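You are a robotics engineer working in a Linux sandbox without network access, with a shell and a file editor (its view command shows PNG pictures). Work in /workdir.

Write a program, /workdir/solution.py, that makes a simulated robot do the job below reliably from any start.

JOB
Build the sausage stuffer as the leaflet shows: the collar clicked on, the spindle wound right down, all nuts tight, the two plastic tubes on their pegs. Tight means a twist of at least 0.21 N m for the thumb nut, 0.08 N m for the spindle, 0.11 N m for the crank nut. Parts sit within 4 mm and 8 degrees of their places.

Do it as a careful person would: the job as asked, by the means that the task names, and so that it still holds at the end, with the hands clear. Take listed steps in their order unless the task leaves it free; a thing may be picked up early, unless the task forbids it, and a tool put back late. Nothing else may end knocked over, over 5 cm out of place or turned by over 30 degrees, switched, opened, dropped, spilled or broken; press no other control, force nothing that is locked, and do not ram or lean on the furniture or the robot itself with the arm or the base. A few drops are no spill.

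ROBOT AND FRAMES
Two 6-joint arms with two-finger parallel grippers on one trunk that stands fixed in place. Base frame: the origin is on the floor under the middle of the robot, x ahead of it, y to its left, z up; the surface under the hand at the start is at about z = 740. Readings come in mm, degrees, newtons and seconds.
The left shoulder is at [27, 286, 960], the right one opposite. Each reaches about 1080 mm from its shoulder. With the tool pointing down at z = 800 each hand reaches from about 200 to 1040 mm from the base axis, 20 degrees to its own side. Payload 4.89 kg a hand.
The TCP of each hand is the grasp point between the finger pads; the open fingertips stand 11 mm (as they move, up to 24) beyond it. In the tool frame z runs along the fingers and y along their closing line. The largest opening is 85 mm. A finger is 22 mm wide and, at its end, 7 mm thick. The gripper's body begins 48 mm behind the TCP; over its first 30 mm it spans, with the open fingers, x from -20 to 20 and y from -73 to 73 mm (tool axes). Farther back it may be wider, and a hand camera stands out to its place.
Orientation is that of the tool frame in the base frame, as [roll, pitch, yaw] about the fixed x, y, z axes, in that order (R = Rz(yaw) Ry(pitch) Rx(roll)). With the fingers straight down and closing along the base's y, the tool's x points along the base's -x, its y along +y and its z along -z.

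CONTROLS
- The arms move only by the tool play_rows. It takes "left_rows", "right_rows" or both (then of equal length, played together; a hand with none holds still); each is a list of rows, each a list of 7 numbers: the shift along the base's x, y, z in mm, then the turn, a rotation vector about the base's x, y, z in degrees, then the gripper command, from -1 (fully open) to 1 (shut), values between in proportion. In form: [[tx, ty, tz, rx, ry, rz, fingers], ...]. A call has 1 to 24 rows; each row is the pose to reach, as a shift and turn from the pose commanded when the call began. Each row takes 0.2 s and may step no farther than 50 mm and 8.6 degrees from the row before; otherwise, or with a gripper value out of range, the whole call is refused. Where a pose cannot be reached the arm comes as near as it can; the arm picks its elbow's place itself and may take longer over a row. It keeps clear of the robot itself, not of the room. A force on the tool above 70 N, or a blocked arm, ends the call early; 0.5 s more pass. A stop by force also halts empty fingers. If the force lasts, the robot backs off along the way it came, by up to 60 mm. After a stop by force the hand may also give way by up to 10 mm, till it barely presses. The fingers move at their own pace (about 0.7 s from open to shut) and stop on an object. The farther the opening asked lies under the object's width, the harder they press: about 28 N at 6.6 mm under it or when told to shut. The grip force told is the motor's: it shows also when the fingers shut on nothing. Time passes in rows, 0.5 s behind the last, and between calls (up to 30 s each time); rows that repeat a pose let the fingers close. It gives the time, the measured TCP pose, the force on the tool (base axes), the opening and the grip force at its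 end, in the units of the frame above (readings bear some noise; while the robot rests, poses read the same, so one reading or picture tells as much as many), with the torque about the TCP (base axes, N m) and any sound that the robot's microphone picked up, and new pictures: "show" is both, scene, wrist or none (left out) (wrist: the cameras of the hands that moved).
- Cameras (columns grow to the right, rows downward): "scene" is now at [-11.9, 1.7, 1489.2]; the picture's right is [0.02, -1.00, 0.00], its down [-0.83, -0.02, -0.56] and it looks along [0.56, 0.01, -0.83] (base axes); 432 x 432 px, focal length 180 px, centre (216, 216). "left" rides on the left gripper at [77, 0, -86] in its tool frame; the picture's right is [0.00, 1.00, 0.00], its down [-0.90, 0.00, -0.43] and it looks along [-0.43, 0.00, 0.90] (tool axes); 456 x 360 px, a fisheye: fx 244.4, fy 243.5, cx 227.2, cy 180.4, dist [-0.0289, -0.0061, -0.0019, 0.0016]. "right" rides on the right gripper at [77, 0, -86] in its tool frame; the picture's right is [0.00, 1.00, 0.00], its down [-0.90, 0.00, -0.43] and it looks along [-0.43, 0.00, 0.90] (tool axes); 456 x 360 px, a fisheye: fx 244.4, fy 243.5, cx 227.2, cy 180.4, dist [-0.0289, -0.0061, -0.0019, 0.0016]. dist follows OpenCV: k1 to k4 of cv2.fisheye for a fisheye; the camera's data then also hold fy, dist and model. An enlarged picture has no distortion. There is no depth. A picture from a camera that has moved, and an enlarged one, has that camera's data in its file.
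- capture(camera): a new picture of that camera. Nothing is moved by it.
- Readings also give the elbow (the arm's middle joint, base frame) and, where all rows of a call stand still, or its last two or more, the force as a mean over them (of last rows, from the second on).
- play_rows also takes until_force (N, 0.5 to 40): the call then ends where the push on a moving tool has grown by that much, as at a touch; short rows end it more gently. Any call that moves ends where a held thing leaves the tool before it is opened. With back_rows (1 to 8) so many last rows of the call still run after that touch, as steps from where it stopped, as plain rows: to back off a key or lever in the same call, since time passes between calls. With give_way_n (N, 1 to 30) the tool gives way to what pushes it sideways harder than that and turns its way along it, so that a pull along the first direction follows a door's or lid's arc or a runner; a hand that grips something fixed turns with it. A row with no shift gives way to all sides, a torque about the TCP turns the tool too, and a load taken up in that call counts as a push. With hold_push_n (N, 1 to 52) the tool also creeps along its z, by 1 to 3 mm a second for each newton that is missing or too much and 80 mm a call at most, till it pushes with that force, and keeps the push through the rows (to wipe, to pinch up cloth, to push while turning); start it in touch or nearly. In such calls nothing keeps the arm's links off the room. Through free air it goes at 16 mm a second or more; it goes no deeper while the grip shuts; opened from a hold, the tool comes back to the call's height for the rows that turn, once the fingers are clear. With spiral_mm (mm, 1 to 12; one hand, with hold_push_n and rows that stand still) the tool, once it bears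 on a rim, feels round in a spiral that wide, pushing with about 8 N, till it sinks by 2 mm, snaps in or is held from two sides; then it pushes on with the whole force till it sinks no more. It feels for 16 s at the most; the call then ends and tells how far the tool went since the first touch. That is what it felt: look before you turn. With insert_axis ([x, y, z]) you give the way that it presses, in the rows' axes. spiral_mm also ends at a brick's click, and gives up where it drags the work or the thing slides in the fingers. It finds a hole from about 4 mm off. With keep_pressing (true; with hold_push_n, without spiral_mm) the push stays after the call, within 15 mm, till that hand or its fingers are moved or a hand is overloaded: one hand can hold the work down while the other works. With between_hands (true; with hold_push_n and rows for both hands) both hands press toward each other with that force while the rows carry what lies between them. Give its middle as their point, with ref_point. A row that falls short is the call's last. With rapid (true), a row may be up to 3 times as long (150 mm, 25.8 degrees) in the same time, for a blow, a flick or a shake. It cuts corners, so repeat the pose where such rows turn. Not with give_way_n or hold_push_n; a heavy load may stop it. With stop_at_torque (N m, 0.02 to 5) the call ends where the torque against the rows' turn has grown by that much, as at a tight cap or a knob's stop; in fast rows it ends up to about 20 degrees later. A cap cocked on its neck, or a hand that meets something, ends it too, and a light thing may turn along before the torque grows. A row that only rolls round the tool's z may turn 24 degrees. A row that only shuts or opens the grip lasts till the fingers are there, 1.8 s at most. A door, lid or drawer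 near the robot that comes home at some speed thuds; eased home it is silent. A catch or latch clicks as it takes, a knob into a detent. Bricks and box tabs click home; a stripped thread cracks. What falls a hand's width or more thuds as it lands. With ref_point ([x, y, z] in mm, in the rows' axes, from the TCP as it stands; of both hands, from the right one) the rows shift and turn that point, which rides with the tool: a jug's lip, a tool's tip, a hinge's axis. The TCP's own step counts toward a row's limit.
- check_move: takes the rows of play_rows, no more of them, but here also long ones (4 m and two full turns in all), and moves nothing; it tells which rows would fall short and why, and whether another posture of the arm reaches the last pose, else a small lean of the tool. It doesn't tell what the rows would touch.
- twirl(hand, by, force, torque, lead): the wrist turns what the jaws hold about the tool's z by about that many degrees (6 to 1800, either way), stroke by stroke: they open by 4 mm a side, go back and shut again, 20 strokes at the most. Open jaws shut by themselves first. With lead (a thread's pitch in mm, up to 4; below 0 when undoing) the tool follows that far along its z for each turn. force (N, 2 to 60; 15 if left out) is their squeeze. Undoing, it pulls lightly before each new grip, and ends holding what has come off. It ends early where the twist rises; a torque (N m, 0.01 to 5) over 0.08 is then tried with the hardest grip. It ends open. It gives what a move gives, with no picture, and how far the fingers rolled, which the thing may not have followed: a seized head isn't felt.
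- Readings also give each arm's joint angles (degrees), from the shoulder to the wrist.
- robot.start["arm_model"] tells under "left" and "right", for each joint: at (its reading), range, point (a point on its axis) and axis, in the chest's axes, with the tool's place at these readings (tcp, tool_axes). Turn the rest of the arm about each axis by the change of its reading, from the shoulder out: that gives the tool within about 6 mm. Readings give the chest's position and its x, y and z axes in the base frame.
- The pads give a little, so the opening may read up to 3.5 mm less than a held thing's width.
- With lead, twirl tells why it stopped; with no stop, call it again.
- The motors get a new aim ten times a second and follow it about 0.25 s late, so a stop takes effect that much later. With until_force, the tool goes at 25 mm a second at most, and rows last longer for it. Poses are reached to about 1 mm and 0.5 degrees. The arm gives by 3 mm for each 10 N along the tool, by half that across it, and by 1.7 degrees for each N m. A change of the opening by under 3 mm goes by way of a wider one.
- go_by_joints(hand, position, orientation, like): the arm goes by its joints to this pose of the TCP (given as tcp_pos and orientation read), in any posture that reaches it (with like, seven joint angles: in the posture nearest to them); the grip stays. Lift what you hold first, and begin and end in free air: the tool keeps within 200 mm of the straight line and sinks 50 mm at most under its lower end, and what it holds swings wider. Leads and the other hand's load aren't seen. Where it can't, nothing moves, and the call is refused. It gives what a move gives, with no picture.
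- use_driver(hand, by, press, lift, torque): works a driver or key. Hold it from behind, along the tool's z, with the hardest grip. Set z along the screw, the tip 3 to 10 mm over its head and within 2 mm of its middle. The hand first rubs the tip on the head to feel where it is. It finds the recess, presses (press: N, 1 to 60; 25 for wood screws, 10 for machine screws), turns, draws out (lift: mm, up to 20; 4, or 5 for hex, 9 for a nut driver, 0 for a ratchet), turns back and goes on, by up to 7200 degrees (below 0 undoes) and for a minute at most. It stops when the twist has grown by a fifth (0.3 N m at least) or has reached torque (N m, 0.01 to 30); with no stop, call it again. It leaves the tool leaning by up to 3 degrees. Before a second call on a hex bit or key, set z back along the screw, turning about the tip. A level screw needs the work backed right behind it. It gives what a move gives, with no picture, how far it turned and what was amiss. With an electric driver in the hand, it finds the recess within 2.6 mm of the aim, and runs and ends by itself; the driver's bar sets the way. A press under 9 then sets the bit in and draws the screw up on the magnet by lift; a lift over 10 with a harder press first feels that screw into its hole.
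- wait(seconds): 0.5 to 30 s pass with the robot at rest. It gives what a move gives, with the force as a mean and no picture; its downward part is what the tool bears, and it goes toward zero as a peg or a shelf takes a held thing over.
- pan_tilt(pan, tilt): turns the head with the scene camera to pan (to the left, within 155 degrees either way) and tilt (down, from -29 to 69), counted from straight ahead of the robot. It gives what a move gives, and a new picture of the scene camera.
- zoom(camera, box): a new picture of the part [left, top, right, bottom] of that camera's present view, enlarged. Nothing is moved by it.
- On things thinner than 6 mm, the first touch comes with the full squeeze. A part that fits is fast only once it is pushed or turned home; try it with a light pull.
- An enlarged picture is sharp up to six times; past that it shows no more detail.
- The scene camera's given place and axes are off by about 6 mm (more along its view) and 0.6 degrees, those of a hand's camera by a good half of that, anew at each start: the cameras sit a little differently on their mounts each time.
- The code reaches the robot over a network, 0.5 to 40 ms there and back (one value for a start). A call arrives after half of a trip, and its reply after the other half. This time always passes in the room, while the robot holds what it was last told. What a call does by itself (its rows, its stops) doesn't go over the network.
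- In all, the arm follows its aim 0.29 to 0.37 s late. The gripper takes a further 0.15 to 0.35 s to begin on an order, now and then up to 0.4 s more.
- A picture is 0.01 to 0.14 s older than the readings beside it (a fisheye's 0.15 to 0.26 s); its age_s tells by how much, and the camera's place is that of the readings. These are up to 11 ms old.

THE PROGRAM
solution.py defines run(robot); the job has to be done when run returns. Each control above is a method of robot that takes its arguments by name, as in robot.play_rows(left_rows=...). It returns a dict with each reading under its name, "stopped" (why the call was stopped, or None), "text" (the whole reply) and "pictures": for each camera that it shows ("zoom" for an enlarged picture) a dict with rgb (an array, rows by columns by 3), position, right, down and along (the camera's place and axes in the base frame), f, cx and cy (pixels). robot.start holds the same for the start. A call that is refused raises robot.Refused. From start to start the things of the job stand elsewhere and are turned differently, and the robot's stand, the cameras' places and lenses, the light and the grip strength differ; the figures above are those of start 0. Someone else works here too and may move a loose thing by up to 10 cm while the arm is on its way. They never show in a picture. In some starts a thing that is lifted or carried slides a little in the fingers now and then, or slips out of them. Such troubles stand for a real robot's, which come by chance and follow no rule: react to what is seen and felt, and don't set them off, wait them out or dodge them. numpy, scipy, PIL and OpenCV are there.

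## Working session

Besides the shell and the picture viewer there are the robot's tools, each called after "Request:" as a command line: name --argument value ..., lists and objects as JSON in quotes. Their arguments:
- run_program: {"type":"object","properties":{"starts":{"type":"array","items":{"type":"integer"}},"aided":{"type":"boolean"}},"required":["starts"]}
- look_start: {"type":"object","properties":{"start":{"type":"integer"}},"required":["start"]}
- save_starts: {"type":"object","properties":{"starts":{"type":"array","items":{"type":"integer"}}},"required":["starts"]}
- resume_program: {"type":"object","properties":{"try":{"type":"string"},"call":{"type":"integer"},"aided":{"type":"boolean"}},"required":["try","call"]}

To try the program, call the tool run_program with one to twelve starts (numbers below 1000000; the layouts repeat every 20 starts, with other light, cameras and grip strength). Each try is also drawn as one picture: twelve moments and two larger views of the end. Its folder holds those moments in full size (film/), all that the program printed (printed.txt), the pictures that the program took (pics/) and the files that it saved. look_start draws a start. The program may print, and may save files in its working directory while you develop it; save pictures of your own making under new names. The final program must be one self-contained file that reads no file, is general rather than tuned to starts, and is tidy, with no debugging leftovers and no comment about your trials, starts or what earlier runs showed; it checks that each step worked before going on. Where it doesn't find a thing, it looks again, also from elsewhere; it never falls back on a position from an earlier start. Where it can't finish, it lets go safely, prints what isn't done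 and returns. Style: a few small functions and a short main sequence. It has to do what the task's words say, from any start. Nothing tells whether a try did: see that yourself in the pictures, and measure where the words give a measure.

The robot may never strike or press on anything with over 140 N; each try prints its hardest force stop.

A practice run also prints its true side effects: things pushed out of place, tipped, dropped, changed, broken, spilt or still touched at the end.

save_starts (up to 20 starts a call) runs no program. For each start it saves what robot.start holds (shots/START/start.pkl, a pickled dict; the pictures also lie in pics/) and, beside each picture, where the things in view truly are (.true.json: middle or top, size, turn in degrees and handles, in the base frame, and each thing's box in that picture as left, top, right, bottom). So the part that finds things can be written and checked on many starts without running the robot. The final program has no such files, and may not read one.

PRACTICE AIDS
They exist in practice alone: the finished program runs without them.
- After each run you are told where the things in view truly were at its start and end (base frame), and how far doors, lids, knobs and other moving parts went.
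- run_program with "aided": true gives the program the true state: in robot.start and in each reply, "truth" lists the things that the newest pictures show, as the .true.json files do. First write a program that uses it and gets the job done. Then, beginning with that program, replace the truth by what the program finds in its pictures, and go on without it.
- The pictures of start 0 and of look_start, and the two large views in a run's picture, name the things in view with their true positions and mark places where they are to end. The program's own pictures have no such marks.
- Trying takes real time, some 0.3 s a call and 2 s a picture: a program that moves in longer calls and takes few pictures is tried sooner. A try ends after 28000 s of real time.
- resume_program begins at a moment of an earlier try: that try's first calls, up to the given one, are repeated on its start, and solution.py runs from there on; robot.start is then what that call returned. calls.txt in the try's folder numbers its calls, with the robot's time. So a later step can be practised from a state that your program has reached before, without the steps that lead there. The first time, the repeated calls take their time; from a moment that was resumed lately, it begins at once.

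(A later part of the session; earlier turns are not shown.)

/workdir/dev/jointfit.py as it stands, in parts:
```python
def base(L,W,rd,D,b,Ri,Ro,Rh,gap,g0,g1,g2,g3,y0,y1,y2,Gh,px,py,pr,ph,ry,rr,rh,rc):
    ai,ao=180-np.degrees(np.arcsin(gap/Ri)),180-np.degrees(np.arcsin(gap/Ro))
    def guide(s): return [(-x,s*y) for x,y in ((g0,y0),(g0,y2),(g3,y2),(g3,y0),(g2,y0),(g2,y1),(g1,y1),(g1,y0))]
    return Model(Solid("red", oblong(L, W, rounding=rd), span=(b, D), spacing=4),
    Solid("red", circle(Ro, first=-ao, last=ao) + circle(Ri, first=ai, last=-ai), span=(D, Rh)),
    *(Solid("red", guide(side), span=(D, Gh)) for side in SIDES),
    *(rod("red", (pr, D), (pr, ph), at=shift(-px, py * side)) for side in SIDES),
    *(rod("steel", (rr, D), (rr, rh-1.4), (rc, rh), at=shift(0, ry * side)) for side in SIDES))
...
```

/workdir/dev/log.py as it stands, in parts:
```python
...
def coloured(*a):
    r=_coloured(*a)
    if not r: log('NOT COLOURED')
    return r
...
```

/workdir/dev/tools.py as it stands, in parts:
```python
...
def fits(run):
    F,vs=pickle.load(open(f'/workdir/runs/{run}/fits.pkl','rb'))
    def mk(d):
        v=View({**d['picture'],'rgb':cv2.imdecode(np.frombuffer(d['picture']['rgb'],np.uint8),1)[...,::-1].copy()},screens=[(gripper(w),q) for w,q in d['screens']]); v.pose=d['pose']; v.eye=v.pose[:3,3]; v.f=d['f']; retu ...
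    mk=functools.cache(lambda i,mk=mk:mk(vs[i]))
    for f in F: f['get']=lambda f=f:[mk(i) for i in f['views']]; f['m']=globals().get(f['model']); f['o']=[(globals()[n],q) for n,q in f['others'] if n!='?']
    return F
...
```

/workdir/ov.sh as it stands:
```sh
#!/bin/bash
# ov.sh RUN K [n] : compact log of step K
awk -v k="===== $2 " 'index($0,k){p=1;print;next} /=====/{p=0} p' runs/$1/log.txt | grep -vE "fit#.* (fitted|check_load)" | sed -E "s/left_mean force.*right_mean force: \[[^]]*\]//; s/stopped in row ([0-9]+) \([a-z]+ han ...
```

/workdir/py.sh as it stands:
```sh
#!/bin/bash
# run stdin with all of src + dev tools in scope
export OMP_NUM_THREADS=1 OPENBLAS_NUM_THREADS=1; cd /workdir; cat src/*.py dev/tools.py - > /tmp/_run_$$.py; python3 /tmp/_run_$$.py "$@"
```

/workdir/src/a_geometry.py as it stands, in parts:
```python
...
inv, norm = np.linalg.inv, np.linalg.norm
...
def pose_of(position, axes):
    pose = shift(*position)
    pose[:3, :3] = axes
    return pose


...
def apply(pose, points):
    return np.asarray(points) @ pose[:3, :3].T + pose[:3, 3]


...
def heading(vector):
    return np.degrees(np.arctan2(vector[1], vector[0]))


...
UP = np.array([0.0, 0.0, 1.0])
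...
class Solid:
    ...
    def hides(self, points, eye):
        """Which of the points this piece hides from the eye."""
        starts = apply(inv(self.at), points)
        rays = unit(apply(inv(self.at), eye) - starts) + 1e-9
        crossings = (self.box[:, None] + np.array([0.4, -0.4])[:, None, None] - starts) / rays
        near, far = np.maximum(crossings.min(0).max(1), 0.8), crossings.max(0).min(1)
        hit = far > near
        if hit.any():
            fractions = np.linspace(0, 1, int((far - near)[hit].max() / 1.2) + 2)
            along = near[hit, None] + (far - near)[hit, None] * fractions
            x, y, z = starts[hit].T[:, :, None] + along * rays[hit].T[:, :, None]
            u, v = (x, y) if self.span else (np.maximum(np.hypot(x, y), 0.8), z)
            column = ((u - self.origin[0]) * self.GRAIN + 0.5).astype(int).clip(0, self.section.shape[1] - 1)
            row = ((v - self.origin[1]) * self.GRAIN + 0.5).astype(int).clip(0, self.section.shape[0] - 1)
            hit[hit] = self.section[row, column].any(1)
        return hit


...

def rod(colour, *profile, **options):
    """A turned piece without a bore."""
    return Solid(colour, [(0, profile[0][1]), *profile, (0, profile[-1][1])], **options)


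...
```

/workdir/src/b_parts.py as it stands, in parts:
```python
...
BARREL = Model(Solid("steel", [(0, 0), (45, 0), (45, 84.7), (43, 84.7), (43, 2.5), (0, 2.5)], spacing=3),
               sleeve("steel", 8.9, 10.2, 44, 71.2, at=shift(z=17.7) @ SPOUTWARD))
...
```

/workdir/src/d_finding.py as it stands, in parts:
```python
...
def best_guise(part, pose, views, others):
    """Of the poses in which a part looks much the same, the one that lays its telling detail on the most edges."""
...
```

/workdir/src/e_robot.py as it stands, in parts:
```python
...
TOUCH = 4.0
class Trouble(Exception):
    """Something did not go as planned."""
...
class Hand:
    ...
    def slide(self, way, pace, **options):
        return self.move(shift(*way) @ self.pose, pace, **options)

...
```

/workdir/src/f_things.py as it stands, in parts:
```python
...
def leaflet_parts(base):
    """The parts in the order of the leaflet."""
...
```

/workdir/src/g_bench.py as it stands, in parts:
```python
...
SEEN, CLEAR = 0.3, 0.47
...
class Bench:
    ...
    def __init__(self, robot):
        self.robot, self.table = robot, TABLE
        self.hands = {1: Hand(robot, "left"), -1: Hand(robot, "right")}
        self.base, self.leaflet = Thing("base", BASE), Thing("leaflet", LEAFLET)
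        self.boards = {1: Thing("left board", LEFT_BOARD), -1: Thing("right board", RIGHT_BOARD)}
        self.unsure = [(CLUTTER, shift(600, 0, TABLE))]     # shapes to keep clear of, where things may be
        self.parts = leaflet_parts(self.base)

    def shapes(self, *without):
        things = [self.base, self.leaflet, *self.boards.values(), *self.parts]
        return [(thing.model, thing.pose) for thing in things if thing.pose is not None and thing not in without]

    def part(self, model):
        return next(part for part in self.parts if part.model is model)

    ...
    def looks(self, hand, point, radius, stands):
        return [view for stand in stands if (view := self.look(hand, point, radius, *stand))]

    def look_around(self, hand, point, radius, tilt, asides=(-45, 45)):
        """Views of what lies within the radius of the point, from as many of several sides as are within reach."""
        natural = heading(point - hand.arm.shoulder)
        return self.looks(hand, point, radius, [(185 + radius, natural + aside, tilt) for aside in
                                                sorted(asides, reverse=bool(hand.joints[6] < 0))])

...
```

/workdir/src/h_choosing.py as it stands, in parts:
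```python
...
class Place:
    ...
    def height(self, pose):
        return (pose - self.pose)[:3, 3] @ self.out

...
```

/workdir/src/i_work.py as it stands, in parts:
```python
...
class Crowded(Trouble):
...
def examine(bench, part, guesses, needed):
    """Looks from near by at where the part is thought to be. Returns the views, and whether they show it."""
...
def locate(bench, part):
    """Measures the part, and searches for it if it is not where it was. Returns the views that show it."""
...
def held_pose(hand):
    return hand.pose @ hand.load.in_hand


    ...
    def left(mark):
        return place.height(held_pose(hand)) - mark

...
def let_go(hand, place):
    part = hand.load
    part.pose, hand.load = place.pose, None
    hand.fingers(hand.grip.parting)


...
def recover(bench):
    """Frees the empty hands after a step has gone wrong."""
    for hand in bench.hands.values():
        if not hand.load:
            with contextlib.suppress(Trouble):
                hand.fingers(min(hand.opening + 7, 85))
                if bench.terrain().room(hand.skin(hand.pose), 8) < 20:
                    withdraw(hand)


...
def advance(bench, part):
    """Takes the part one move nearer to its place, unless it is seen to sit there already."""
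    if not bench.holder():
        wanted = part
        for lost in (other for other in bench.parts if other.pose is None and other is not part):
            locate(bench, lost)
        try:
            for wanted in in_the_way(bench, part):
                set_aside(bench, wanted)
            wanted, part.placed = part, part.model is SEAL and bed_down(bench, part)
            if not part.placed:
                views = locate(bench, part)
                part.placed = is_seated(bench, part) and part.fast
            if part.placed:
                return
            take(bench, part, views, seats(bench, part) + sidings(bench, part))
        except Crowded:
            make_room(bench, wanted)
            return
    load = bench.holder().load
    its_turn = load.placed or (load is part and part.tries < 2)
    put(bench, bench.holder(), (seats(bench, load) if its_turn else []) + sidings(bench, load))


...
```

```bash
cd /workdir && G="^ *[0-9]+ [0-9.]+ (> (loc|take|set)|fit#[0-9]+ measure.*sup 0.[3-9]|grip|place|fed|TROUBLE|SEARCH|done|NOT)" W=150 ./ov.sh 030_start438 16 20,75; echo; grep -E "^ *[0-9]+ +[0-9.]+ (FAILED|TROUBLE|NOT|SEARCH|done fork)" runs/030_start{443,434,428,430,433,420,439,429}/log.txt | cut -c10-130
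```

```text
 692 1570.3 fit#429 measure CRANK_NUT sup 0.47 moved [-4.2 -1.2 0. 5.4 -16.8 2.2] at [599.2 -137.8 780.8] tilt 174.7
 692 1570.3 fit#430 measure CRANK_NUT sup 0.49 moved [-1.1 0.1 0.1 -0.4 -7.2 0.6] at [598.1 -137.7 780.9] tilt 171.7
 692 1570.3 fit#431 measure CRANK_NUT sup 0.48 moved [0.1 -0.1 -2.7 -0.3 -3.3 1. ] at [599.4 -137.6 781.1] tilt 174.0
 692 1570.3 fit#432 measure CRANK_NUT sup 0.48 moved [0.7 0.3 0.9 -1.1 -6. 0.3] at [599.9 -137.8 778.7] tilt 172.0
 692 1570.3 NOT COLOURED
 701 1583.1 SEARCH crank nut [625.4 -406.3 749.7] 300 -> [756.3 -588.5 738.4] tilt 143
 707 1595.6 fit#435 measure CRANK_NUT sup 0.42 moved [-3.7 -1.4 8.5 3. -2.7 -1.9] at [757.5 -582.9 755.2] tilt 134.0
 707 1595.6 fit#436 measure CRANK_NUT sup 0.44 moved [-0. 0.4 -0.5 -0.4 1.2 -0.1] at [757.5 -582.5 754.8] tilt 132.7
 707 1595.6 fit#437 measure CRANK_NUT sup 0.37 moved [-0.8 -1.2 0.6 5.2 -7.1 -2.8] at [758.7 -583.4 757.9] tilt 142.2
 707 1595.6 fit#438 measure CRANK_NUT sup 0.33 moved [0.6 0. -0.7 0.8 5.6 -3.2] at [756. -583.6 752.5] tilt 128.9
 716 1608.4 SEARCH crank nut [670.1 -138.5 749.7] 200 -> [687.6 -176.5 756.3] tilt 152
 733 1635.2 SEARCH crank nut [620. 143.1 749.7] 300 -> [415.8 -163.4 758.8] tilt 160
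 747 1660.7 fit#455 measure CRANK_NUT sup 0.31 moved [2. 0.2 -4.8 -2.1 -6.9 1.2] at [664.8 -139.4 926.7] tilt 14.1
 747 1660.7 fit#456 measure CRANK_NUT sup 0.32 moved [-0. -0.3 -0.6 -0.8 0.6 -0.4] at [664.8 -139.7 926.1] tilt 14.5
 747 1660.7 fit#457 measure CRANK_NUT sup 0.33 moved [-0.1 1.3 -1. 5. 3.2 -1. ] at [665. -138.8 922.8] tilt 8.2
 747 1660.7 TROUBLE locate it is nowhere to be seen
 749 1664.6 > locate crank nut
 758 1674.9 SEARCH crank nut [662.3 -135.6 749.7] 130 -> [591.5 -142.9 758.6] tilt 123
 764 1683.7 fit#461 measure CRANK_NUT sup 0.30 moved [3. 1.5 -0.1 -5. -0.8 2.1] at [589.1 -131.8 776. ] tilt 97.8
 773 1696.6 SEARCH crank nut [625.4 -406.3 749.7] 300 -> [756.9 -587.9 737. ] tilt 140
 779 1709.1 fit#467 measure CRANK_NUT sup 0.52 moved [2. 0.2 -1.3 1.7 3.1 -3.4] at [759.7 -577.1 742. ] tilt 118.7
 779 1709.1 fit#468 measure CRANK_NUT sup 0.49 moved [0. -0.4 0.3 4.2 0.8 2.3] at [759.7 -577.5 742.2] tilt 122.7
 779 1709.1 fit#469 measure CRANK_NUT sup 0.50 moved [-0.3 -0.4 0.8 2.6 0.7 1. ] at [758.1 -575.3 744.2] tilt 121.4
 779 1709.1 fit#470 measure CRANK_NUT sup 0.43 moved [-1.8 -0. 4.8 12.4 2.9 5.9] at [759.2 -579.5 745.3] tilt 130.7
 788 1722.1 SEARCH crank nut [670.1 -138.5 749.7] 200 -> [687.7 -177.6 754.3] tilt 165
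 805 1749.0 SEARCH crank nut [620. 143.1 749.7] 300 -> [415.4 -151.5 736.3] tilt 132
 813 1766.2 fit#480 measure CRANK_NUT sup 0.30 moved [-1.3 0.2 0.5 -2.2 0.8 -1.7] at [402.1 -161.3 731. ] tilt 60.3
 819 1775.1 fit#488 measure CRANK_NUT sup 0.32 moved [0. 0.2 -1.2 2.2 1. 0.2] at [664.8 -139.9 926.5] tilt 15.0
 819 1775.1 > take crank nut
 821 1784.0 TROUBLE approach there is no room to grip it
 823 1790.7 > locate crank nut
 829 1799.7 fit#492 measure CRANK_NUT sup 0.39 moved [0.2 -0.1 -5. 0.9 8.4 5.6] at [663.2 -135.6 921.2] tilt 17.8
 829 1799.7 fit#493 measure CRANK_NUT sup 0.37 moved [1.1 -0.6 -1.9 -5.3 -3.4 -0.3] at [664.3 -136.2 919.3] tilt 11.7
 829 1799.7 fit#494 measure CRANK_NUT sup 0.42 moved [1. -1. -0.8 -4.9 -1.6 -0.5] at [663.7 -135.8 917.6] tilt 13.3
 829 1799.7 fit#495 measure CRANK_NUT sup 0.38 moved [-0.8 0.8 -2.7 2.2 2.1 0.8] at [663. -135.5 921.4] tilt 20.9
 829 1799.7 > take crank nut
 831 1807.0 TROUBLE approach there is no room to grip it
 833 1812.0 > locate crank nut
 839 1821.2 fit#496 measure CRANK_NUT sup 0.41 moved [1.1 -0.6 0.4 -0.5 -2.1 0.8] at [664.8 -136.4 918. ] tilt 11.4
 839 1821.2 fit#498 measure CRANK_NUT sup 0.43 moved [0. 0.7 -1.3 -1.7 0.9 0.5] at [667.1 -137.8 932.2] tilt 169.0
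 839 1821.2 fit#499 measure CRANK_NUT sup 0.43 moved [-0.2 1.4 -3.6 -5.4 3.3 3.8] at [667.3 -137.5 932.8] tilt 168.0
 839 1821.2 fit#500 measure CRANK_NUT sup 0.42 moved [0.2 -0.2 0.8 0.6 -0.1 -0.1] at [666.8 -138.3 931.3] tilt 168.3
 839 1821.2 > take crank nut
 841 1830.1 TROUBLE approach there is no room to grip it
 843 1846.0 > locate crank nut
 849 1855.3 fit#501 measure CRANK_NUT sup 0.46 moved [0.4 0.5 -1.7 -4.6 -4.1 0.6] at [667.7 -137. 931.1] tilt 171.7
 849 1855.3 fit#502 measure CRANK_NUT sup 0.60 moved [-0.9 5.2 -3.6 -8.3 -7. 3. ] at [672.6 -138.9 923.6] tilt 162.5
 849 1855.3 fit#503 measure CRANK_NUT sup 0.69 moved [0.3 0. -1. 2.9 -0.7 -0.8] at [672.9 -138.9 922.6] tilt 162.7
 849 1855.3 fit#505 measure CRANK_NUT sup 0.54 moved [-0.8 0.6 1.4 -2.5 -3. 1. ] at [670.9 -138.2 922.2] tilt 165.5
 849 1855.3 > take crank nut
 851 1864.2 TROUBLE approach there is no room to grip it
 853 1880.5 > locate crank nut
 859 1889.9 fit#506 measure CRANK_NUT sup 0.68 moved [-0.1 -0.2 -0.7 5.7 -1.3 -1.7] at [672.9 -139.1 921.9] tilt 161.5
 859 1889.9 fit#507 measure CRANK_NUT sup 0.69 moved [0.1 0. -0.2 -0. -0.5 -0. ] at [672.9 -139.1 921.7] tilt 161.9
 859 1889.9 fit#509 measure CRANK_NUT sup 0.60 moved [0.9 1.4 1.6 -7.6 1.6 2.5] at [673. -137.1 920.6] tilt 162.7
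 859 1889.9 > take crank nut

start443/log.txt: 153  293.8 done fork [1.1 0.7 0.4] tilt 3.2 56s cpu 4
start443/log.txt: 335  626.3 TROUBLE feed it does not go in
start443/log.txt: 716 1829.4 done fork [0.5 0.8 1. ] tilt 1.7 17s cpu 2
start434/log.txt: 178  319.6 done fork [0.7 1.1 0.4] tilt 2.5 54s cpu 4
start434/log.txt: 389  680.8 TROUBLE hover it has slipped out of the fingers
start434/log.txt: 400  693.2 SEARCH bridge [ 563.6 -378.2  749.3] 130 -> [ 564.  -377.7  765.3] tilt 0
start434/log.txt: 796 1916.7 done fork [0.  1.  0.4] tilt 0.4 18s cpu 2
start428/log.txt: 105  203.1 TROUBLE hover it has slipped out of the fingers
start428/log.txt: 116  217.8 SEARCH steel tube [433.7 204.7 748.3] 130 -> [394.2 204.7 766.1] tilt 90
start428/log.txt: 179  317.8 done fork [-0.   0.1  2. ] tilt 0.7 50s cpu 4
start428/log.txt: 790 1939.7 done fork [-0.6 -1.1  2.1] tilt 0.4 17s cpu 2
start430/log.txt: 154  278.4 done fork [0.3 0.5 1.2] tilt 0.1 49s cpu 4
start430/log.txt: 722 1773.1 done fork [-0.1  0.2  0.8] tilt 0.1 16s cpu 2
start433/log.txt: 158  312.4 done fork [ 0.8  0.9 -0.3] tilt 3.0 67s cpu 4
start433/log.txt: 785 1945.6 done fork [ 0.4  0.4 -0.4] tilt 1.8 15s cpu 2
start420/log.txt: 151  282.2 done fork [ 0.3 -0.7  1. ] tilt 0.4 50s cpu 4
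start420/log.txt: 687 1719.8 TROUBLE approach there is no room to grip it
start420/log.txt: 722 1777.5 TROUBLE take the fingers met something on the way to it
start420/log.txt: 740 1802.1 SEARCH white tube [ 619.2 -340.1  748.7] 130 -> [ 660.3 -330.6  751. ] tilt 97
start420/log.txt: 755 1823.4 SEARCH white tube [ 435.2 -303.1  748.7] 300 -> [320.  -15.8 778.1] tilt 25
start420/log.txt: 770 1849.5 SEARCH white tube [439.  -39.1 748.7] 200 -> [ 419.1 -152.2  737.6] tilt 92
start420/log.txt: 787 1876.4 SEARCH white tube [429.8 237.3 748.7] 300 -> [375.6  82.2 748.6] tilt 94
start420/log.txt: 801 1905.3 TROUBLE locate it is nowhere to be seen
start420/log.txt: 812 1921.1 SEARCH white tube [ 619.2 -340.1  748.7] 130 -> [ 660.1 -330.8  750.9] tilt 97
start420/log.txt: 891 2067.8 done fork [ 0.4 -0.7  1.4] tilt 0.4 15s cpu 2
start439/log.txt: 123  231.5 TROUBLE take it has been moved
start439/log.txt: 140  256.6 SEARCH steel tube [387.   90.4 749.2] 130 -> [390.2  98.3 759. ] tilt 92
start439/log.txt: 201  351.5 done fork [ 0.2 -0.4 -0.5] tilt 0.3 47s cpu 4
start439/log.txt: 750 1822.6 done fork [ 0.5 -0.3 -0.5] tilt 0.3 16s cpu 2
start429/log.txt: 155  272.0 done fork [ 0.2 -0.5  0.4] tilt 0.2 45s cpu 4
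start429/log.txt: 164  286.1 TROUBLE take it has been moved
start429/log.txt: 181  309.7 SEARCH piston [632.9 329.4 749. ] 130 -> [615.6 304.3 793.8] tilt 0
start429/log.txt: 793 1836.9 done fork [ 0.  -0.5  0.8] tilt 0.2 15s cpu 2
```

```bash
cd /workdir && G="^ *[0-9]+ [0-9.]+ (> (loc|take|set)|fit|grip|place|fed|TROUBLE|SEARCH|done|NOT)|touch" W=170 ./ov.sh 030_start420 17 1,90; W=200 ./ov.sh 030_start443 8 15,45;  W=200 ./ov.sh 030_start443 7 15,45
```

```text
 679 1704.8 > locate white tube
 685 1714.8 fit#599 measure WHITE_TUBE sup 0.59 moved [1.2 -2. -1.4 0.4 2.1 -0.2] at [619.2 -340.1 756.2] tilt 97.2
 685 1714.8 fit#600 measure WHITE_TUBE sup 0.59 moved [-0. -0. 0. 0. 0. -0.] at [619.2 -340.1 756.2] tilt 97.2
 685 1714.8 fit#601 measure WHITE_TUBE sup 0.36 moved [0.5 0.2 -0.4 0.1 -0.5 -0.1] at [616.7 -340.5 756.2] tilt 96.6
 685 1714.8 fit#602 measure WHITE_TUBE sup 0.32 moved [-0.5 0. 0.5 0. 0.5 -0.2] at [621.6 -339.4 756.3] tilt 97.7
 685 1714.8 > take white tube
 687 1719.8 TROUBLE approach there is no room to grip it
 687 1719.8 > set_aside black tube
 687 1719.8 > locate black tube
 693 1728.0 fit#603 measure BLACK_TUBE sup 0.60 moved [0.4 -3.6 -0.6 -0.7 -0.2 -2.2] at [676.4 -355. 738.5] tilt 0.1
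 693 1728.0 fit#604 measure BLACK_TUBE sup 0.60 moved [0. -0. -0. -0. -0. 0.] at [676.4 -355. 738.5] tilt 0.1
 693 1728.0 fit#605 measure BLACK_TUBE sup 0.60 moved [0. -0. 3. 0. -0. -0.1] at [676.4 -355. 738.5] tilt 0.1
 693 1728.0 fit#606 measure BLACK_TUBE sup 0.60 moved [-0. 0. -3. 0. 0. -0.1] at [676.4 -355. 738.6] tilt 0.1
 693 1728.0 > take black tube
 695 1732.0 grip cost 2.0 lean 0 open 24 back 35 room 12 right
 696 1732.0 fit#607 take BLACK_TUBE sup 0.83 moved [-0.4 0. -0. -0. -0.1 -0. ] at [676.1 -355. 738.5] tilt 0.1
 696 1732.0 fit#608 take BLACK_TUBE sup 0.53 moved [-0.1 -0. -0.2 0. -0. -0.1] at [676.3 -355. 738.4] tilt 0.1
 708 1751.4 place [533.3 219.1 747.7] ASIDE 13 lean 0 misfit 0.5 0.2
 710 1754.6 fed to -1.2
 712 1757.3 > locate white tube
 718 1767.2 fit#617 measure WHITE_TUBE sup 0.54 moved [0.1 0.1 0. -0.1 -0. 0.9] at [619.3 -340. 756.2] tilt 97.1
 718 1767.2 fit#618 measure WHITE_TUBE sup 0.54 moved [-0. 0. 0. -0. -0. 0.] at [619.3 -340. 756.2] tilt 97.1
 718 1767.2 fit#619 measure WHITE_TUBE sup 0.37 moved [0.5 0.2 -0.3 0.1 -0.3 -0.1] at [616.8 -340.5 756.2] tilt 96.8
 718 1767.2 fit#620 measure WHITE_TUBE sup 0.33 moved [-0.3 0.1 0.1 -0. 0. -0.1] at [621.9 -339.3 755.9] tilt 97.2
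 718 1767.2 > take white tube
 720 1774.6 grip cost 9.0 lean 40 open 29 back 35 room 12 right
 721 1774.6 fit#621 take WHITE_TUBE sup 0.50 moved [-0.3 -0. -0. -0. 0.2 -0.3] at [618.9 -340. 756.2] tilt 97.3
 721 1774.6 fit#622 take WHITE_TUBE sup 0.41 moved [-0.1 -0.1 0. -0. 0.1 -0. ] at [619.2 -340.1 756.2] tilt 97.2
 722 1777.5 11r [-20.7 4.7 -29.5 -0.1 -0.1 -0.2] r uf -> [682.9 -331.3 769.6] F [-0.9 -1.1 1.2] w 28.7 0.2 STOP touch
 722 1777.5 TROUBLE take the fingers met something on the way to it
 725 1781.7 > locate white tube
 731 1791.0 fit#623 measure WHITE_TUBE sup 0.46 moved [0.2 -0.1 0.1 -0. -0. 0.1] at [619.4 -340.2 756.3] tilt 97.2
 731 1791.0 fit#624 measure WHITE_TUBE sup 0.46 moved [0.2 -0.1 0.1 -0. -0. 0.1] at [619.4 -340.2 756.3] tilt 97.2
 731 1791.0 fit#625 measure WHITE_TUBE sup 0.46 moved [0. -0. 0. -0. -0. 0.] at [619.4 -340.2 756.3] tilt 97.2
 731 1791.0 fit#626 measure WHITE_TUBE sup 0.35 moved [0.4 0.3 -0.3 0.1 -0.3 -0.2] at [616.9 -340.6 756.4] tilt 96.9
 731 1791.0 fit#627 measure WHITE_TUBE sup 0.33 moved [-0.3 -0. -0.3 0.1 -0.3 -0.1] at [622. -339.6 755.7] tilt 96.8
 740 1802.1 fit#628 find WHITE_TUBE sup 0.60 moved [-0. -0. 0.7 -0.4 0.3 -0.3] at [619.2 -339.6 756. ] tilt 96.9
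 740 1802.1 SEARCH white tube [619.2 -340.1 748.7] 130 -> [660.3 -330.6 751. ] tilt 97
 746 1811.1 fit#629 measure WHITE_TUBE sup 0.45 moved [0.2 -0.6 0.3 -0.1 0.3 0.1] at [619.4 -340.2 756.3] tilt 97.2
 746 1811.1 fit#630 measure WHITE_TUBE sup 0.46 moved [0.4 -0.2 -0. -0.1 -0. 0. ] at [619.4 -340.1 756.3] tilt 97.2
 746 1811.1 fit#631 measure WHITE_TUBE sup 0.47 moved [0. 0. 0. -0. -0. 0.] at [619.4 -340.1 756.3] tilt 97.2
 746 1811.1 fit#632 measure WHITE_TUBE sup 0.35 moved [0.4 0.3 -0.4 0.2 -0.3 -0.2] at [616.9 -340.5 756.3] tilt 96.8
 746 1811.1 fit#633 measure WHITE_TUBE sup 0.33 moved [-0.3 -0.1 -0.4 0.1 -0.4 -0. ] at [622. -339.6 755.6] tilt 96.8
 755 1823.4 fit#634 find WHITE_TUBE sup 0.29 moved [-1.1 -0.8 -1. -10. 5.3 -0.3] at [312.4 -31.8 739.6] tilt 24.8
 755 1823.4 SEARCH white tube [435.2 -303.1 748.7] 300 -> [320. -15.8 778.1] tilt 25
 761 1837.5 fit#635 measure WHITE_TUBE sup 0.08 moved [1.6 0.2 1.3 2.2 -1. 1.7] at [314. -31.6 740.9] tilt 22.4
 761 1837.5 fit#636 measure WHITE_TUBE sup 0.12 moved [2.3 -1.6 -1. -0.8 -4.3 -0.6] at [314.2 -27.5 739.3] tilt 5.3
 761 1837.5 fit#637 measure WHITE_TUBE sup 0.12 moved [0.7 -0.2 -0. -0.1 -1.4 -0.3] at [314.9 -27.7 739.2] tilt 4.3
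 761 1837.5 fit#638 measure WHITE_TUBE sup 0.11 moved [1.2 -0.3 0.9 -0.2 -3.7 -0.1] at [315.3 -27.6 737.2] tilt 3.3
 761 1837.5 fit#639 measure WHITE_TUBE sup 0.12 moved [0.6 -0.1 -1.9 -0.1 -1.7 -0.6] at [315.1 -27.7 740.4] tilt 4.1
 770 1849.5 fit#640 find WHITE_TUBE sup 0.18 moved [-0.7 -0. 2.2 1.3 5.7 -1.2] at [376.9 -148.2 738.8] tilt 91.7
 770 1849.5 SEARCH white tube [439. -39.1 748.7] 200 -> [419.1 -152.2 737.6] tilt 92
 776 1859.9 fit#641 measure WHITE_TUBE sup 0.11 moved [0.7 -1.2 -1.2 -0. -5.8 0.5] at [377.6 -149.4 737.6] tilt 85.9
 776 1859.9 fit#642 measure WHITE_TUBE sup 0.09 moved [-1. 0.3 0.7 -0.1 -1.6 2. ] at [376.5 -149.3 736.9] tilt 93.4
 776 1859.9 fit#643 measure WHITE_TUBE sup 0.11 moved [0. -0. -0.3 0. -0.3 0. ] at [377.6 -149.4 737.3] tilt 85.6
 776 1859.9 fit#644 measure WHITE_TUBE sup 0.11 moved [0. -0.1 -0.1 0. -0.4 -0.1] at [374.6 -149.2 737.3] tilt 85.5
 776 1859.9 fit#645 measure WHITE_TUBE sup 0.10 moved [-0.5 0.1 0.1 0.1 -0.3 -0.4] at [380.1 -149.5 737.9] tilt 85.6
 787 1876.4 fit#646 find WHITE_TUBE sup 0.14 moved [2.2 0.3 -2.4 0.2 -1.5 0.8] at [333.7 77. 751.4] tilt 93.8
 787 1876.4 SEARCH white tube [429.8 237.3 748.7] 300 -> [375.6 82.2 748.6] tilt 94
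 793 1889.7 fit#647 measure WHITE_TUBE sup 0.10 moved [0.6 -0.1 2.3 -0.1 0. 1.5] at [334.3 76.9 753.7] tilt 93.8
 793 1889.7 fit#648 measure WHITE_TUBE sup 0.10 moved [0.6 -0.8 0.4 0.2 -0. 1.4] at [334.5 77.4 754.6] tilt 94.1
 793 1889.7 fit#649 measure WHITE_TUBE sup 0.10 moved [-0.1 0. 0.1 0. -0.2 0. ] at [334.2 76.9 753.8] tilt 93.6
 793 1889.7 fit#650 measure WHITE_TUBE sup 0.10 moved [0.3 0.3 -0.1 0.1 -0.7 0.1] at [331.6 76.8 753.7] tilt 93.1
 793 1889.7 fit#651 measure WHITE_TUBE sup 0.10 moved [-0.2 -0.4 0.3 -0.1 0.6 0. ] at [337.1 77. 753.8] tilt 94.4
 801 1905.3 fit#652 measure WHITE_TUBE sup 0.10 moved [-2.9 1.3 2.1 1.3 2.2 4.2] at [375.7 41.6 756.8] tilt 2.5
 801 1905.3 fit#653 measure WHITE_TUBE sup 0.11 moved [-1.7 3.7 2.4 3.9 1.6 4.7] at [376.9 44. 761.1] tilt 4.2
 801 1905.3 fit#654 measure WHITE_TUBE sup 0.11 moved [-2.2 3.6 0.4 3.7 2.1 1.7] at [376.4 43.8 763.1] tilt 4.2
 801 1905.3 fit#655 measure WHITE_TUBE sup 0.13 moved [-4.1 -3.4 5.1 -0.9 2.3 0.6] at [359.3 53.3 767.3] tilt 32.0
 801 1905.3 fit#656 measure WHITE_TUBE sup 0.13 moved [-0.6 -0.9 0.8 -0.3 0.2 0.3] at [358.6 52.4 768.1] tilt 31.9
 801 1905.3 fit#657 measure WHITE_TUBE sup 0.11 moved [-0.6 -0.7 1.8 0. 0.8 0. ] at [357.7 53.9 766.6] tilt 32.6
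 801 1905.3 fit#658 measure WHITE_TUBE sup 0.12 moved [-0.2 -0. 0. -0.3 0.8 0.2] at [360.1 52. 769.9] tilt 32.3
 801 1905.3 TROUBLE locate it is nowhere to be seen
 803 1909.4 > locate white tube
 812 1921.1 fit#659 find WHITE_TUBE sup 0.59 moved [-0.1 0.1 0.2 0.3 -0.6 -0.5] at [619. -339.7 756. ] tilt 96.9
 812 1921.1 SEARCH white tube [619.2 -340.1 748.7] 130 -> [660.1 -330.8 750.9] tilt 97
 818 1929.9 fit#660 measure WHITE_TUBE sup 0.52 moved [0.4 -0.7 0.4 -0. 0.2 0.1] at [619.4 -340.4 756.4] tilt 97.2
 818 1929.9 fit#661 measure WHITE_TUBE sup 0.52 moved [0. -0. -0. -0. -0. 0.] at [619.4 -340.4 756.4] tilt 97.2
 818 1929.9 fit#662 measure WHITE_TUBE sup 0.36 moved [0.5 0.2 -0.4 0.1 -0.3 -0.1] at [617. -340.7 756.4] tilt 96.8
 818 1929.9 fit#663 measure WHITE_TUBE sup 0.34 moved [-0.2 -0. -0.2 0. -0.2 -0. ] at [622.1 -339.7 755.9] tilt 97.0
 818 1929.9 > take white tube
 820 1937.9 grip cost 10.5 lean 40 open 22 back 35 room 12 right
 821 1937.9 fit#664 take WHITE_TUBE sup 0.52 moved [-0.3 -0. 0. -0. 0.1 -0. ] at [619.1 -340.4 756.4] tilt 97.3
 821 1937.9 fit#665 take WHITE_TUBE sup 0.45 moved [-0.1 -0. 0.1 0. 0.1 -0. ] at [619.3 -340.4 756.5] tilt 97.3
 828 1951.3 fit#666 check_host BASE sup 0.56 moved [0.5 -0.8 -0. -0. 0. -0. ] at [439.5 -39.9 738.7] tilt 0.0
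 834 1957.6 place [378.6 40.3 754.7] final lean 60 misfit 0.1 0.3
 835 1959.9 6r [0. 0. -8.7 0. 0. 0. ] r uf -> [357. 43.2 825.8] F [-0.2 0. 0.7] w 15.3 23.8 STOP touch
 837 1979.3 fed to -1.0
 840 1984.3 > locate white tube
 846 1991.5 fit#675 measure WHITE_TUBE sup 0.55 moved [0.7 0.1 -0.2 0. 0.1 0. ] at [379.3 40.4 754.5] tilt 0.1
 846 1991.5 fit#676 measure WHITE_TUBE sup 0.55 moved [0.8 0.1 -4.1 0. -0. -0. ] at [379.4 40.4 754.6] tilt 0.0
 322 600.4 10r [-0. 0.5 -35.5 0.1 0.1 0.2] r uf -> [759.4 -403. 868.1] F [-0.1 0. 0. ] w 30.4 0.1 
 323 601.9 2r [0. 0. 0. 0. 0. 0.] r -> [759.4 -403.1 868.2] F [0. -1. 0.5] w 16.2 22.9 
 323 601.9 > put
 323 601.9 > hover
 323 601.9 > draw_out
 324 603.4 4r [0. 0. 30. 0. 0. 0.] r -> [759.5 -402.6 898. ] F [-0.9 0.5 -0.8] w 16.2 23.0 
 326 606.6 12r [-80. 149. 171.5 0. 0.2 -0.1] r -> [678.8 -254.2 1069.2] F [0.1 -0.1 -1.3] w 16.2 23.1 
 326 606.6 > check_host
 327 606.6 fit#292 check_host BASE sup 0.66 moved [0. -0.3 0. -0. -0. -0.1] at [680.5 -179.9 739. ] tilt 0.0
 329 609.3 7r [0.3 0.2 -31.9 0.3 -0.1 0.4] r uf -> [680. -255.4 1037.8] F [-0.2 -0.6 -0.9] w 16.2 23.4 
 330 610.2 1r [-0.8 1.1 -0.5 0. 0. 0. ] r uf -> [678.6 -254.1 1037.6] F [-0.4 0.2 -1.1] w 16.2 22.8 
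 331 611.1 1r [0.6 -0.2 -0.3 0. 0. 0. ] r uf -> [679.6 -254.6 1037.4] F [0.5 -0.4 -0.2] w 16.2 23.1 
 331 611.1 place [680.3 -253.6 755. ] final lean 1 misfit 0.5 0.2
 331 611.1 > feed
 332 613.1 7r [0. 0. -9.1 0. 0. 0. ] r uf -> [680.2 -253.1 1028. ] F [-1. -1.5 0.2] w 16.2 22.8 
 333 614.7 24r [0. 0. -116.8 0. 0. 0. ] r uf -> [679.4 -253.1 1013. ] F [0.5 -0.7 1.1] w 16.2 23.3 STOP touch
 334 623.4 2r [0. 0. 0. 0. 0. 0.] r {'hold_push_n': 9, 'insert_axis': [-0.0, -0.0, -1.0], 'spiral_mm': 4} -> [680. -253.8 933.1] F [2.7 -1. -0.7] w 16.2 23.1 the right tool went since the first touch:
 335 626.3 11r [0. 0. 109. 0. 0. 0.] r -> [679.7 -252.6 1041.2] F [-0.4 -0.2 -0.7] w 16.2 22.7 
 335 626.3 TROUBLE feed it does not go in
 335 626.3 > recover
 336 627.7 2r [0. 0. 0. 0. 0. 0.] l -> [402.8 520.6 1088.3] F [-0.7 -0.3 1. ] w 46.6 0.0 
 336 627.7 > put
 336 627.7 > hover
 336 627.7 > draw_out
 337 629.4 4r [0. 0. 30. 0. 0. 0.] r -> [679.7 -253.6 1072. ] F [0.1 0.1 -0.5] w 16.2 22.7 
 339 631.3 6r [-0.6 -0.4 -1.7 -0.2 -4.2 -0.1] r -> [678.7 -254.5 1070.1] F [0.5 0.3 -0.9] w 16.2 22.9 
 339 631.3 > check_host
 340 631.3 fit#301 check_host BASE sup 0.65 moved [-0.3 -0.1 0. -0. 0. -0. ] at [680.2 -179.7 739. ] tilt 0.0
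 342 634.1 7r [-0.5 0.4 -32.9 -0.2 3.1 0.2] r uf -> [678.9 -253.9 1037. ] F [0.9 -0.4 -0.1] w 16.2 22.9 
 342 634.1 place [680.3 -253.6 755. ] final lean 3 misfit 0.3 0.2
 342 634.1 > feed
 287 523.6 fit#268 take SPACER sup 0.82 moved [0. -0. -0. 0.1 -0.1 0. ] at [760.5 -349.3 747.3] tilt 0.3
 287 523.6 fit#269 take SPACER sup 0.71 moved [0. -0.1 -0. -0. 0. 0. ] at [760.5 -349.4 747.2] tilt 0.1
 288 526.4 9r [0.1 1.8 -35.5 -0.3 -0.1 0.1] r uf -> [760.5 -347.6 866.8] F [0. 0.7 0.7] w 29.8 0.0 
 289 528.1 2r [0. 0. 0. 0. 0. 0.] r -> [760.6 -347.6 866.8] F [-0.2 -0.6 0.6] w 14.8 21.4 
 289 528.1 > put
 289 528.1 > hover
 289 528.1 > draw_out
 290 529.7 4r [0. 0. 30. 0. 0. 0.] r -> [760.6 -348.9 898.1] F [-0.4 -0.6 -1.5] w 14.8 21.0 
 292 533.2 14r [-79.1 243.3 169.8 0.1 -0.2 -16.5] r -> [682.1 -104.6 1068.1] F [-0.4 0.4 -1. ] w 14.8 20.5 
 292 533.2 > check_host
 293 533.2 fit#270 check_host BASE sup 0.68 moved [-0.5 0.3 0. 0. -0. 0.1] at [680. -179.3 739. ] tilt 0.0
 295 536.0 7r [-0.4 -1.6 -32.8 0.4 0.2 -0.2] r uf -> [680.5 -106.3 1035.5] F [0.4 0.2 -0.1] w 14.8 21.2 
 296 536.8 1r [0.6 -0.1 -0.2 0. 0. 0. ] r uf -> [681.8 -106.9 1035.5] F [-0.2 0. -0.9] w 14.8 21.4 
 297 537.7 1r [-0.5 0.5 -0.2 0. 0. 0. ] r uf -> [681.9 -106.9 1035.3] F [0.5 -0.1 -1.4] w 14.8 21.3 
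 298 538.6 1r [-0.6 0.5 -0. 0. 0. 0. ] r uf -> [680.2 -106.5 1034.7] F [-0.5 -0.7 -0.5] w 14.8 21.3 
 299 539.5 1r [0.9 0.1 0.6 0. 0. 0. ] r uf -> [681.2 -105.7 1035.1] F [-1.1 0.2 -0.4] w 14.8 21.5 
 300 540.3 1r [0.1 -0.7 0.2 0. 0. 0. ] r uf -> [682.5 -105.9 1035.3] F [-0.1 -0.3 -0.8] w 14.8 21.2 
 300 540.3 place [680.6 -105.6 755. ] final lean 0 misfit 1.2 0.2
 300 540.3 > feed
 301 542.4 7r [0. 0. -9. 0. 0. 0.] r uf -> [681.6 -105.7 1026.8] F [-0.7 -0.5 -1.4] w 14.8 21.0 
 302 547.0 24r [0. 0. -117.5 0. 0. 0. ] r uf -> [681.1 -107.1 937.2] F [0.2 0.8 -0.4] w 14.8 21.3 STOP touch
 303 571.7 2r [0. 0. 0. 0. 0. 0.] r {'hold_push_n': 9, 'insert_axis': [-0.0, -0.0, -1.0], 'spiral_mm': 4} -> [682.3 -106. 872.5] F [-5.8 2.9 7.5] w 14.8 21.2 the right tool went since the first touch:
 303 571.7 fed to -2.5
 304 573.6 6r [0. 0. 0. 0. 0. 0.] r {'hold_push_n': 10, 'insert_axis': [-0.0, -0.0, -1.0]} -> [682.4 -106. 872.5] F [-5.4 2.6 8.9] w 14.8 21.1 
 305 575.2 2r [0. 0. 0. 0. 0. 0.] r -> [682.3 -106.1 872.5] F [0.8 0.5 0.1] w 23.1 0.0 
 306 576.5 3r [0.1 -0.1 35. 0. 0. 0. ] r -> [683.7 -107. 903.5] F [0.1 -0.4 0. ] w 23.1 0.1 
 306 576.5 > locate spacer
 308 579.5 11r [-39.4 14.6 88.6 -3.6 -22.1 -18. ] r -> [644.3 -93.2 991.1] F [0.8 0.9 0.1] w 40.4 0.1 
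 311 583.9 18r [23.2 -48.7 1. -0.1 0.6 90. ] r -> [667.9 -141.2 991.8] F [-1.3 -0.7 -0.2] w 40.4 0.2 
 312 583.9 fit#279 measure SPACER sup 0.81 moved [0.6 -0.1 -0.2 0. -0.2 -0.1] at [681.2 -105.7 754.8] tilt 0.2
 312 583.9 fit#280 measure SPACER sup 0.80 moved [0.6 -0.1 -4.1 0. -0.2 0.2] at [681.2 -105.7 754.8] tilt 0.2
```

```bash
cd /workdir && cat dev/each.sh; python3 - <<'EOF'
import sys; sys.path.insert(0,'dev'); from ed import sub
sub('a','''            x, y, z = starts[hit].T[:, :, None] + along * rays[hit].T[:, :, None]
            u, v = (x, y) if self.span else (np.maximum(np.hypot(x, y), 0.8), z)
            column = ((u - self.origin[0]) * self.GRAIN + 0.5).astype(int).clip(0, self.section.shape[1] - 1)
            row = ((v - self.origin[1]) * self.GRAIN + 0.5).astype(int).clip(0, self.section.shape[0] - 1)
            hit[hit] = self.section[row, column].any(1)
        return hit
''','''            hit[hit] = self._in_section(*(starts[hit].T[:, :, None] + along * rays[hit].T[:, :, None])).any(1)
        return hit

    def contains(self, points):
        points = apply(inv(self.at), points)
        return self._in_section(*points.T) & ((self.box[0] < points) & (points < self.box[1])).all(1)

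    def _in_section(self, x, y, z):
        u, v = (x, y) if self.span else (np.maximum(np.hypot(x, y), 0.8), z)
        column = ((u - self.origin[0]) * self.GRAIN + 0.5).astype(int).clip(0, self.section.shape[1] - 1)
        row = ((v - self.origin[1]) * self.GRAIN + 0.5).astype(int).clip(0, self.section.shape[0] - 1)
        return self.section[row, column]
''')
sub('a','''def rod(colour''','''def buried(model, pose, others):
    """The share of a model's skin that would lie well inside the other (model, pose) shapes."""
    def inside(points):
        return np.any([solid.contains(apply(inv(at), points)) for other, at in others for solid in other.solids], 0)

    skin = apply(pose, model.skin[::7])
    return np.mean(inside(skin) & inside(skin + 3 * UP))


def rod(colour''')
EOF
cat > dev/t_buried.py <<'EOF'
run=sys.argv[1]
F=fits(run); out=[]
for k,f in enumerate(F):
    if f['caller']=='measure' and f['support']>0.3 and f['kw'].get('reaches')==(1.5,0.8,0.4):
        b=buried(f['m'],f['pose'],f['o'])
        if b>0.06: out.append(f"{k}:{f['model']} s{f['support']:.2f} b{b:.2f} z{f['pose'][2,3]:.0f}")
print(run,' | '.join(out))
EOF
timeout 550 dev/each.sh dev/t_buried.py $(ls runs | grep -E "^(030|027)")
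```

```text
#!/bin/bash
# each.sh script run... : one process a run, two at a time
cd /workdir; s=$1; shift; printf '%s\n' "$@" | xargs -P2 -I{} bash -c "timeout 200 ./py.sh {} < $s 2>&1 | tail -40"
027_start301 
027_start303 
027_start305 
027_start306 508:CRANK_NUT s0.65 b0.06 z941
027_start307 411:CRANK_NUT s0.63 b0.08 z940
027_start311 
027_start312 
027_start315 
027_start319 
027_start318 
030_start428 516:CRANK_NUT s0.62 b0.09 z939 | 517:CRANK_NUT s0.57 b0.09 z938 | 518:CRANK_NUT s0.59 b0.07 z939
030_start420 596:CRANK_NUT s0.67 b0.09 z939 | 597:CRANK_NUT s0.57 b0.09 z939
030_start430 484:CRANK_NUT s0.62 b0.06 z939 | 485:CRANK_NUT s0.58 b0.09 z939 | 486:CRANK_NUT s0.61 b0.06 z939
030_start429 512:CRANK_NUT s0.59 b0.09 z939
030_start432 
030_start433 501:CRANK_NUT s0.60 b0.07 z940
030_start434 520:CRANK_NUT s0.55 b0.06 z940 | 521:CRANK_NUT s0.61 b0.08 z939
030_start438 418:CRANK_NUT s0.34 b0.07 z927 | 424:CRANK_NUT s0.31 b0.09 z927 | 425:CRANK_NUT s0.33 b0.07 z927 | 437:CRANK_NUT s0.37 b0.07 z758 | 456:CRANK_NUT s0.32 b0.27 z926 | 457:CRANK_NUT s0.33 b0.46 z923 | 488:CRANK_NUT s0.32 b0.22 z927 | 493:CRANK_NUT s0.37 b0.51 z919 | 494:CRANK_NUT s0.42 b0.46 z918 | 495:CRANK_NUT s0.38 b0.50 z921 | 498:CRANK_NUT s0.43 b0.44 z932 | 499:CRANK_NUT s0.43 b0.47 z933 | 500:CRANK_NUT s0.42 b0.36 z931 | 503:CRANK_NUT s0.69 b0.52 z923 | 505:CRANK_NUT s0.54 b0.54 z922 | 507:CRANK_NUT s0.69 b0.51 z922 | 509:CRANK_NUT s0.60 b0.45 z921 | 511:CRANK_NUT s0.61 b0.51 z923 | 513:CRANK_NUT s0.54 b0.43 z920 | 515:CRANK_NUT s0.66 b0.50 z922 | 517:CRANK_NUT s0.54 b0.45 z921 | 519:CRANK_NUT s0.64 b0.52 z922 | 521:CRANK_NUT s0.55 b0.44 z920 | 523:CRANK_NUT s0.65 b0.50 z922 | 525:CRANK_NUT s0.60 b0.45 z921 | 527:CRANK_NUT s0.61 b0.48 z922 | 529:CRANK_NUT s0.58 b0.46 z921 | 531:CRANK_NUT s0.64 b0.52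 z923 | 533:CRANK_NUT s0.54 b0.45 z920
030_start439 286:COLLAR s0.72 b0.09 z793 | 512:CRANK_NUT s0.62 b0.08 z941 | 513:CRANK_NUT s0.56 b0.08 z940 | 514:CRANK_NUT s0.57 b0.07 z941
030_start443 496:CRANK_NUT s0.55 b0.06 z940
```

```bash
cd /workdir && python3 - <<'EOF'
import sys; sys.path.insert(0,'dev'); from ed import sub
sub('g','''        if part.detail:
            pose = best_guise(part, pose, views, others)
        fits''','''        if part.model is BARREL and norm((pose - self.base.pose @ part.seat)[:3, 3]) < 4:
            pose = pose_of(pose[:3, 3], self.base.pose[:3, :3])     # down in the ring, its spout is in the gap
        elif part.detail:
            pose = best_guise(part, pose, views, others)
        fits''')
sub('g','''        if (support > needed and coloured(part.model, pose, views, others, hand.white)
                and (among_others''','''        if (support > needed and coloured(part.model, pose, views, others, hand.white)
                and buried(part.model, pose, others) < 0.2
                and (among_others''')
sub('i','''            if left(place.drop) < near_enough or not place.final:''','''            if left(place.drop) < near_enough - bool(hand.load.pitch) or not place.final:''')
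sub('i','''    height = place.height(held_pose(hand))
    let_go(hand, place)''','''    height = place.height(held_pose(hand))
    if height > place.drop + 1.5 and hand.slide(10 * UP, 2, until_force=TOUCH):
        raise Trouble("its thread does not take")
    let_go(hand, place)''')
sub('i','''        if tight:
            return True
    return False''','''        if tight or not rolled:
            return tight
    return False''')
EOF
awk 'length>120' src/*.py; cat dev.py
```

```text
#!/usr/bin/env python3
"""dev.py [first=K] [last=K] [skip=(..)] [resume=RUN] [extra=file]: instrumented solution.py"""
import sys,glob,pickle,base64,zlib
import numpy as np
from scipy.spatial.transform import Rotation
opt=dict(a.split('=') for a in sys.argv[1:]); resume=opt.pop('resume',None); extra=opt.pop('extra',None)
opt={k:eval(v) for k,v in opt.items()}
if resume:
    s=pickle.load(open(f'/workdir/runs/{resume}/snaps.pkl','rb'))[opt['first']]; st=s['start']; mount={}
    for n in ('left','right'):
        T=np.eye(4); T[:3,3]=st[n+'_tcp_pos']; T[:3,:3]=Rotation.from_euler('xyz',st[n+'_orientation'],degrees=True).as_matrix()
        p=st['pictures'][n]; C=np.eye(4); C[:3,3]=p['position']; C[:3,:3]=Rotation.from_matrix(np.column_stack([p['right'],p['down'],p['along']])).as_matrix()
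        mount[n]=np.linalg.inv(T)@C
    opt.update(state=s['state'],arm_model=st['arm_model'],mount=mount,lens=st['pictures'],call=s['n']); print('resume at call',s['n'])
text=''.join(open(f).read() for f in sorted(glob.glob('/workdir/src/*.py')))
if extra: text+='\n\n'+open(extra).read()
text+=f'\n\nimport pickle,base64,zlib\nOPT=pickle.loads(zlib.decompress(base64.b64decode({base64.b64encode(zlib.compress(pickle.dumps(opt)))!r})))\n'+open('/workdir/dev/log.py').read()
open('/workdir/solution.py','w').write(text); compile(text,'solution.py','exec'); print(len(text.splitlines()),'lines')
```

```bash
cd /workdir && python3 - <<'EOF'
import sys; sys.path.insert(0,'dev'); from ed import sub
sub('g','''        self.parts = leaflet_parts(self.base)
''','''        self.parts = leaflet_parts(self.base)
        self.troubles = 0                                   # after each, things are looked at from other sides
''')
sub('g','''        natural = heading(point - hand.arm.shoulder)
        return self.looks(''','''        natural = heading(point - hand.arm.shoulder) + (0, 20, -20)[self.troubles % 3]
        return self.looks(''')
sub('i','''    """Frees the empty hands after a step has gone wrong."""
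''','''    """Frees the empty hands after a step has gone wrong."""
    bench.troubles += 1
''')
sub('i','''            locate(bench, lost)
''','''            locate(bench, lost)
        if part.tries > 2 and part.host is not bench.base:
            examine(bench, part.host, [part.host.pose], SEEN)
''')
EOF
awk 'length>120' src/*.py; python3 dev.py last=2
```

```text
1946 lines
```

Request:
run_program --starts '[432]'

```text
start 432: the program ran to its end; ended at 296 s after 151 calls; force stops 0; side effects: none; picture: runs/031_start432/film.png
truly, at the start (base frame, mm): stuffer base middle [483.0, -76.0, 825.0], turned 84.0 degrees; stuffer barrel middle [621.0, 115.0, 790.0], turned -93.0 degrees; steel tube middle [430.0, 94.0, 766.0], turned -93.0 degrees; locking fork middle [542.0, 109.0, 777.0], turned -93.0 degrees; piston middle [641.0, 265.0, 794.0], turned -93.0 degrees; piston seal middle [372.0, 285.0, 755.0], turned -66.0 degrees; seal plate middle [527.0, 281.0, 765.0], turned -58.0 degrees; stuffer bridge middle [597.0, -294.0, 765.0], turned 93.0 degrees; spacer middle [660.0, -250.0, 810.0], turned -90.0 degrees; washer middle [515.0, -250.0, 757.0], turned -90.0 degrees; white tube middle [767.0, -387.0, 752.0], turned 98.0 degrees; spacer middle [660.0, -305.0, 810.0], turned -90.0 degrees; washer middle [515.0, -305.0, 757.0], turned -90.0 degrees; black tube middle [629.0, -465.0, 790.0], turned 10.0 degrees; crank middle [729.0, -515.0, 763.0], turned -55.0 degrees; stem collar middle [401.0, 196.0, 755.0], turned -82.0 degrees
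truly, at the end (base frame, mm): stuffer base middle [483.0, -76.0, 825.0], turned 84.0 degrees; stuffer barrel middle [496.0, -78.0, 798.0], turned 86.0 degrees; steel tube middle [577.0, -84.0, 773.0], turned 86.0 degrees; locking fork middle [540.0, -82.0, 785.0], turned -97.0 degrees; piston middle [641.0, 265.0, 794.0], turned -93.0 degrees; piston seal middle [373.0, 285.0, 755.0], turned -66.0 degrees; seal plate middle [527.0, 281.0, 765.0], turned -58.0 degrees; stuffer bridge middle [597.0, -294.0, 765.0], turned 93.0 degrees; spacer middle [660.0, -250.0, 810.0], turned -90.0 degrees; washer middle [515.0, -250.0, 757.0], turned -90.0 degrees; white tube middle [767.0, -387.0, 752.0], turned 98.0 degrees; spacer middle [660.0, -305.0, 810.0], turned -90.0 degrees; washer middle [515.0, -305.0, 757.0], turned -90.0 degrees; black tube middle [629.0, -465.0, 790.0], turned 10.0 degrees; crank middle [729.0, -515.0, 763.0], turned -55.0 degrees; stem collar middle [401.0, 196.0, 755.0], turned -82.0 degrees
t 296 cpu 61 rss 233
```

```bash
cd /workdir && python3 dev.py
```

```text
1946 lines
```

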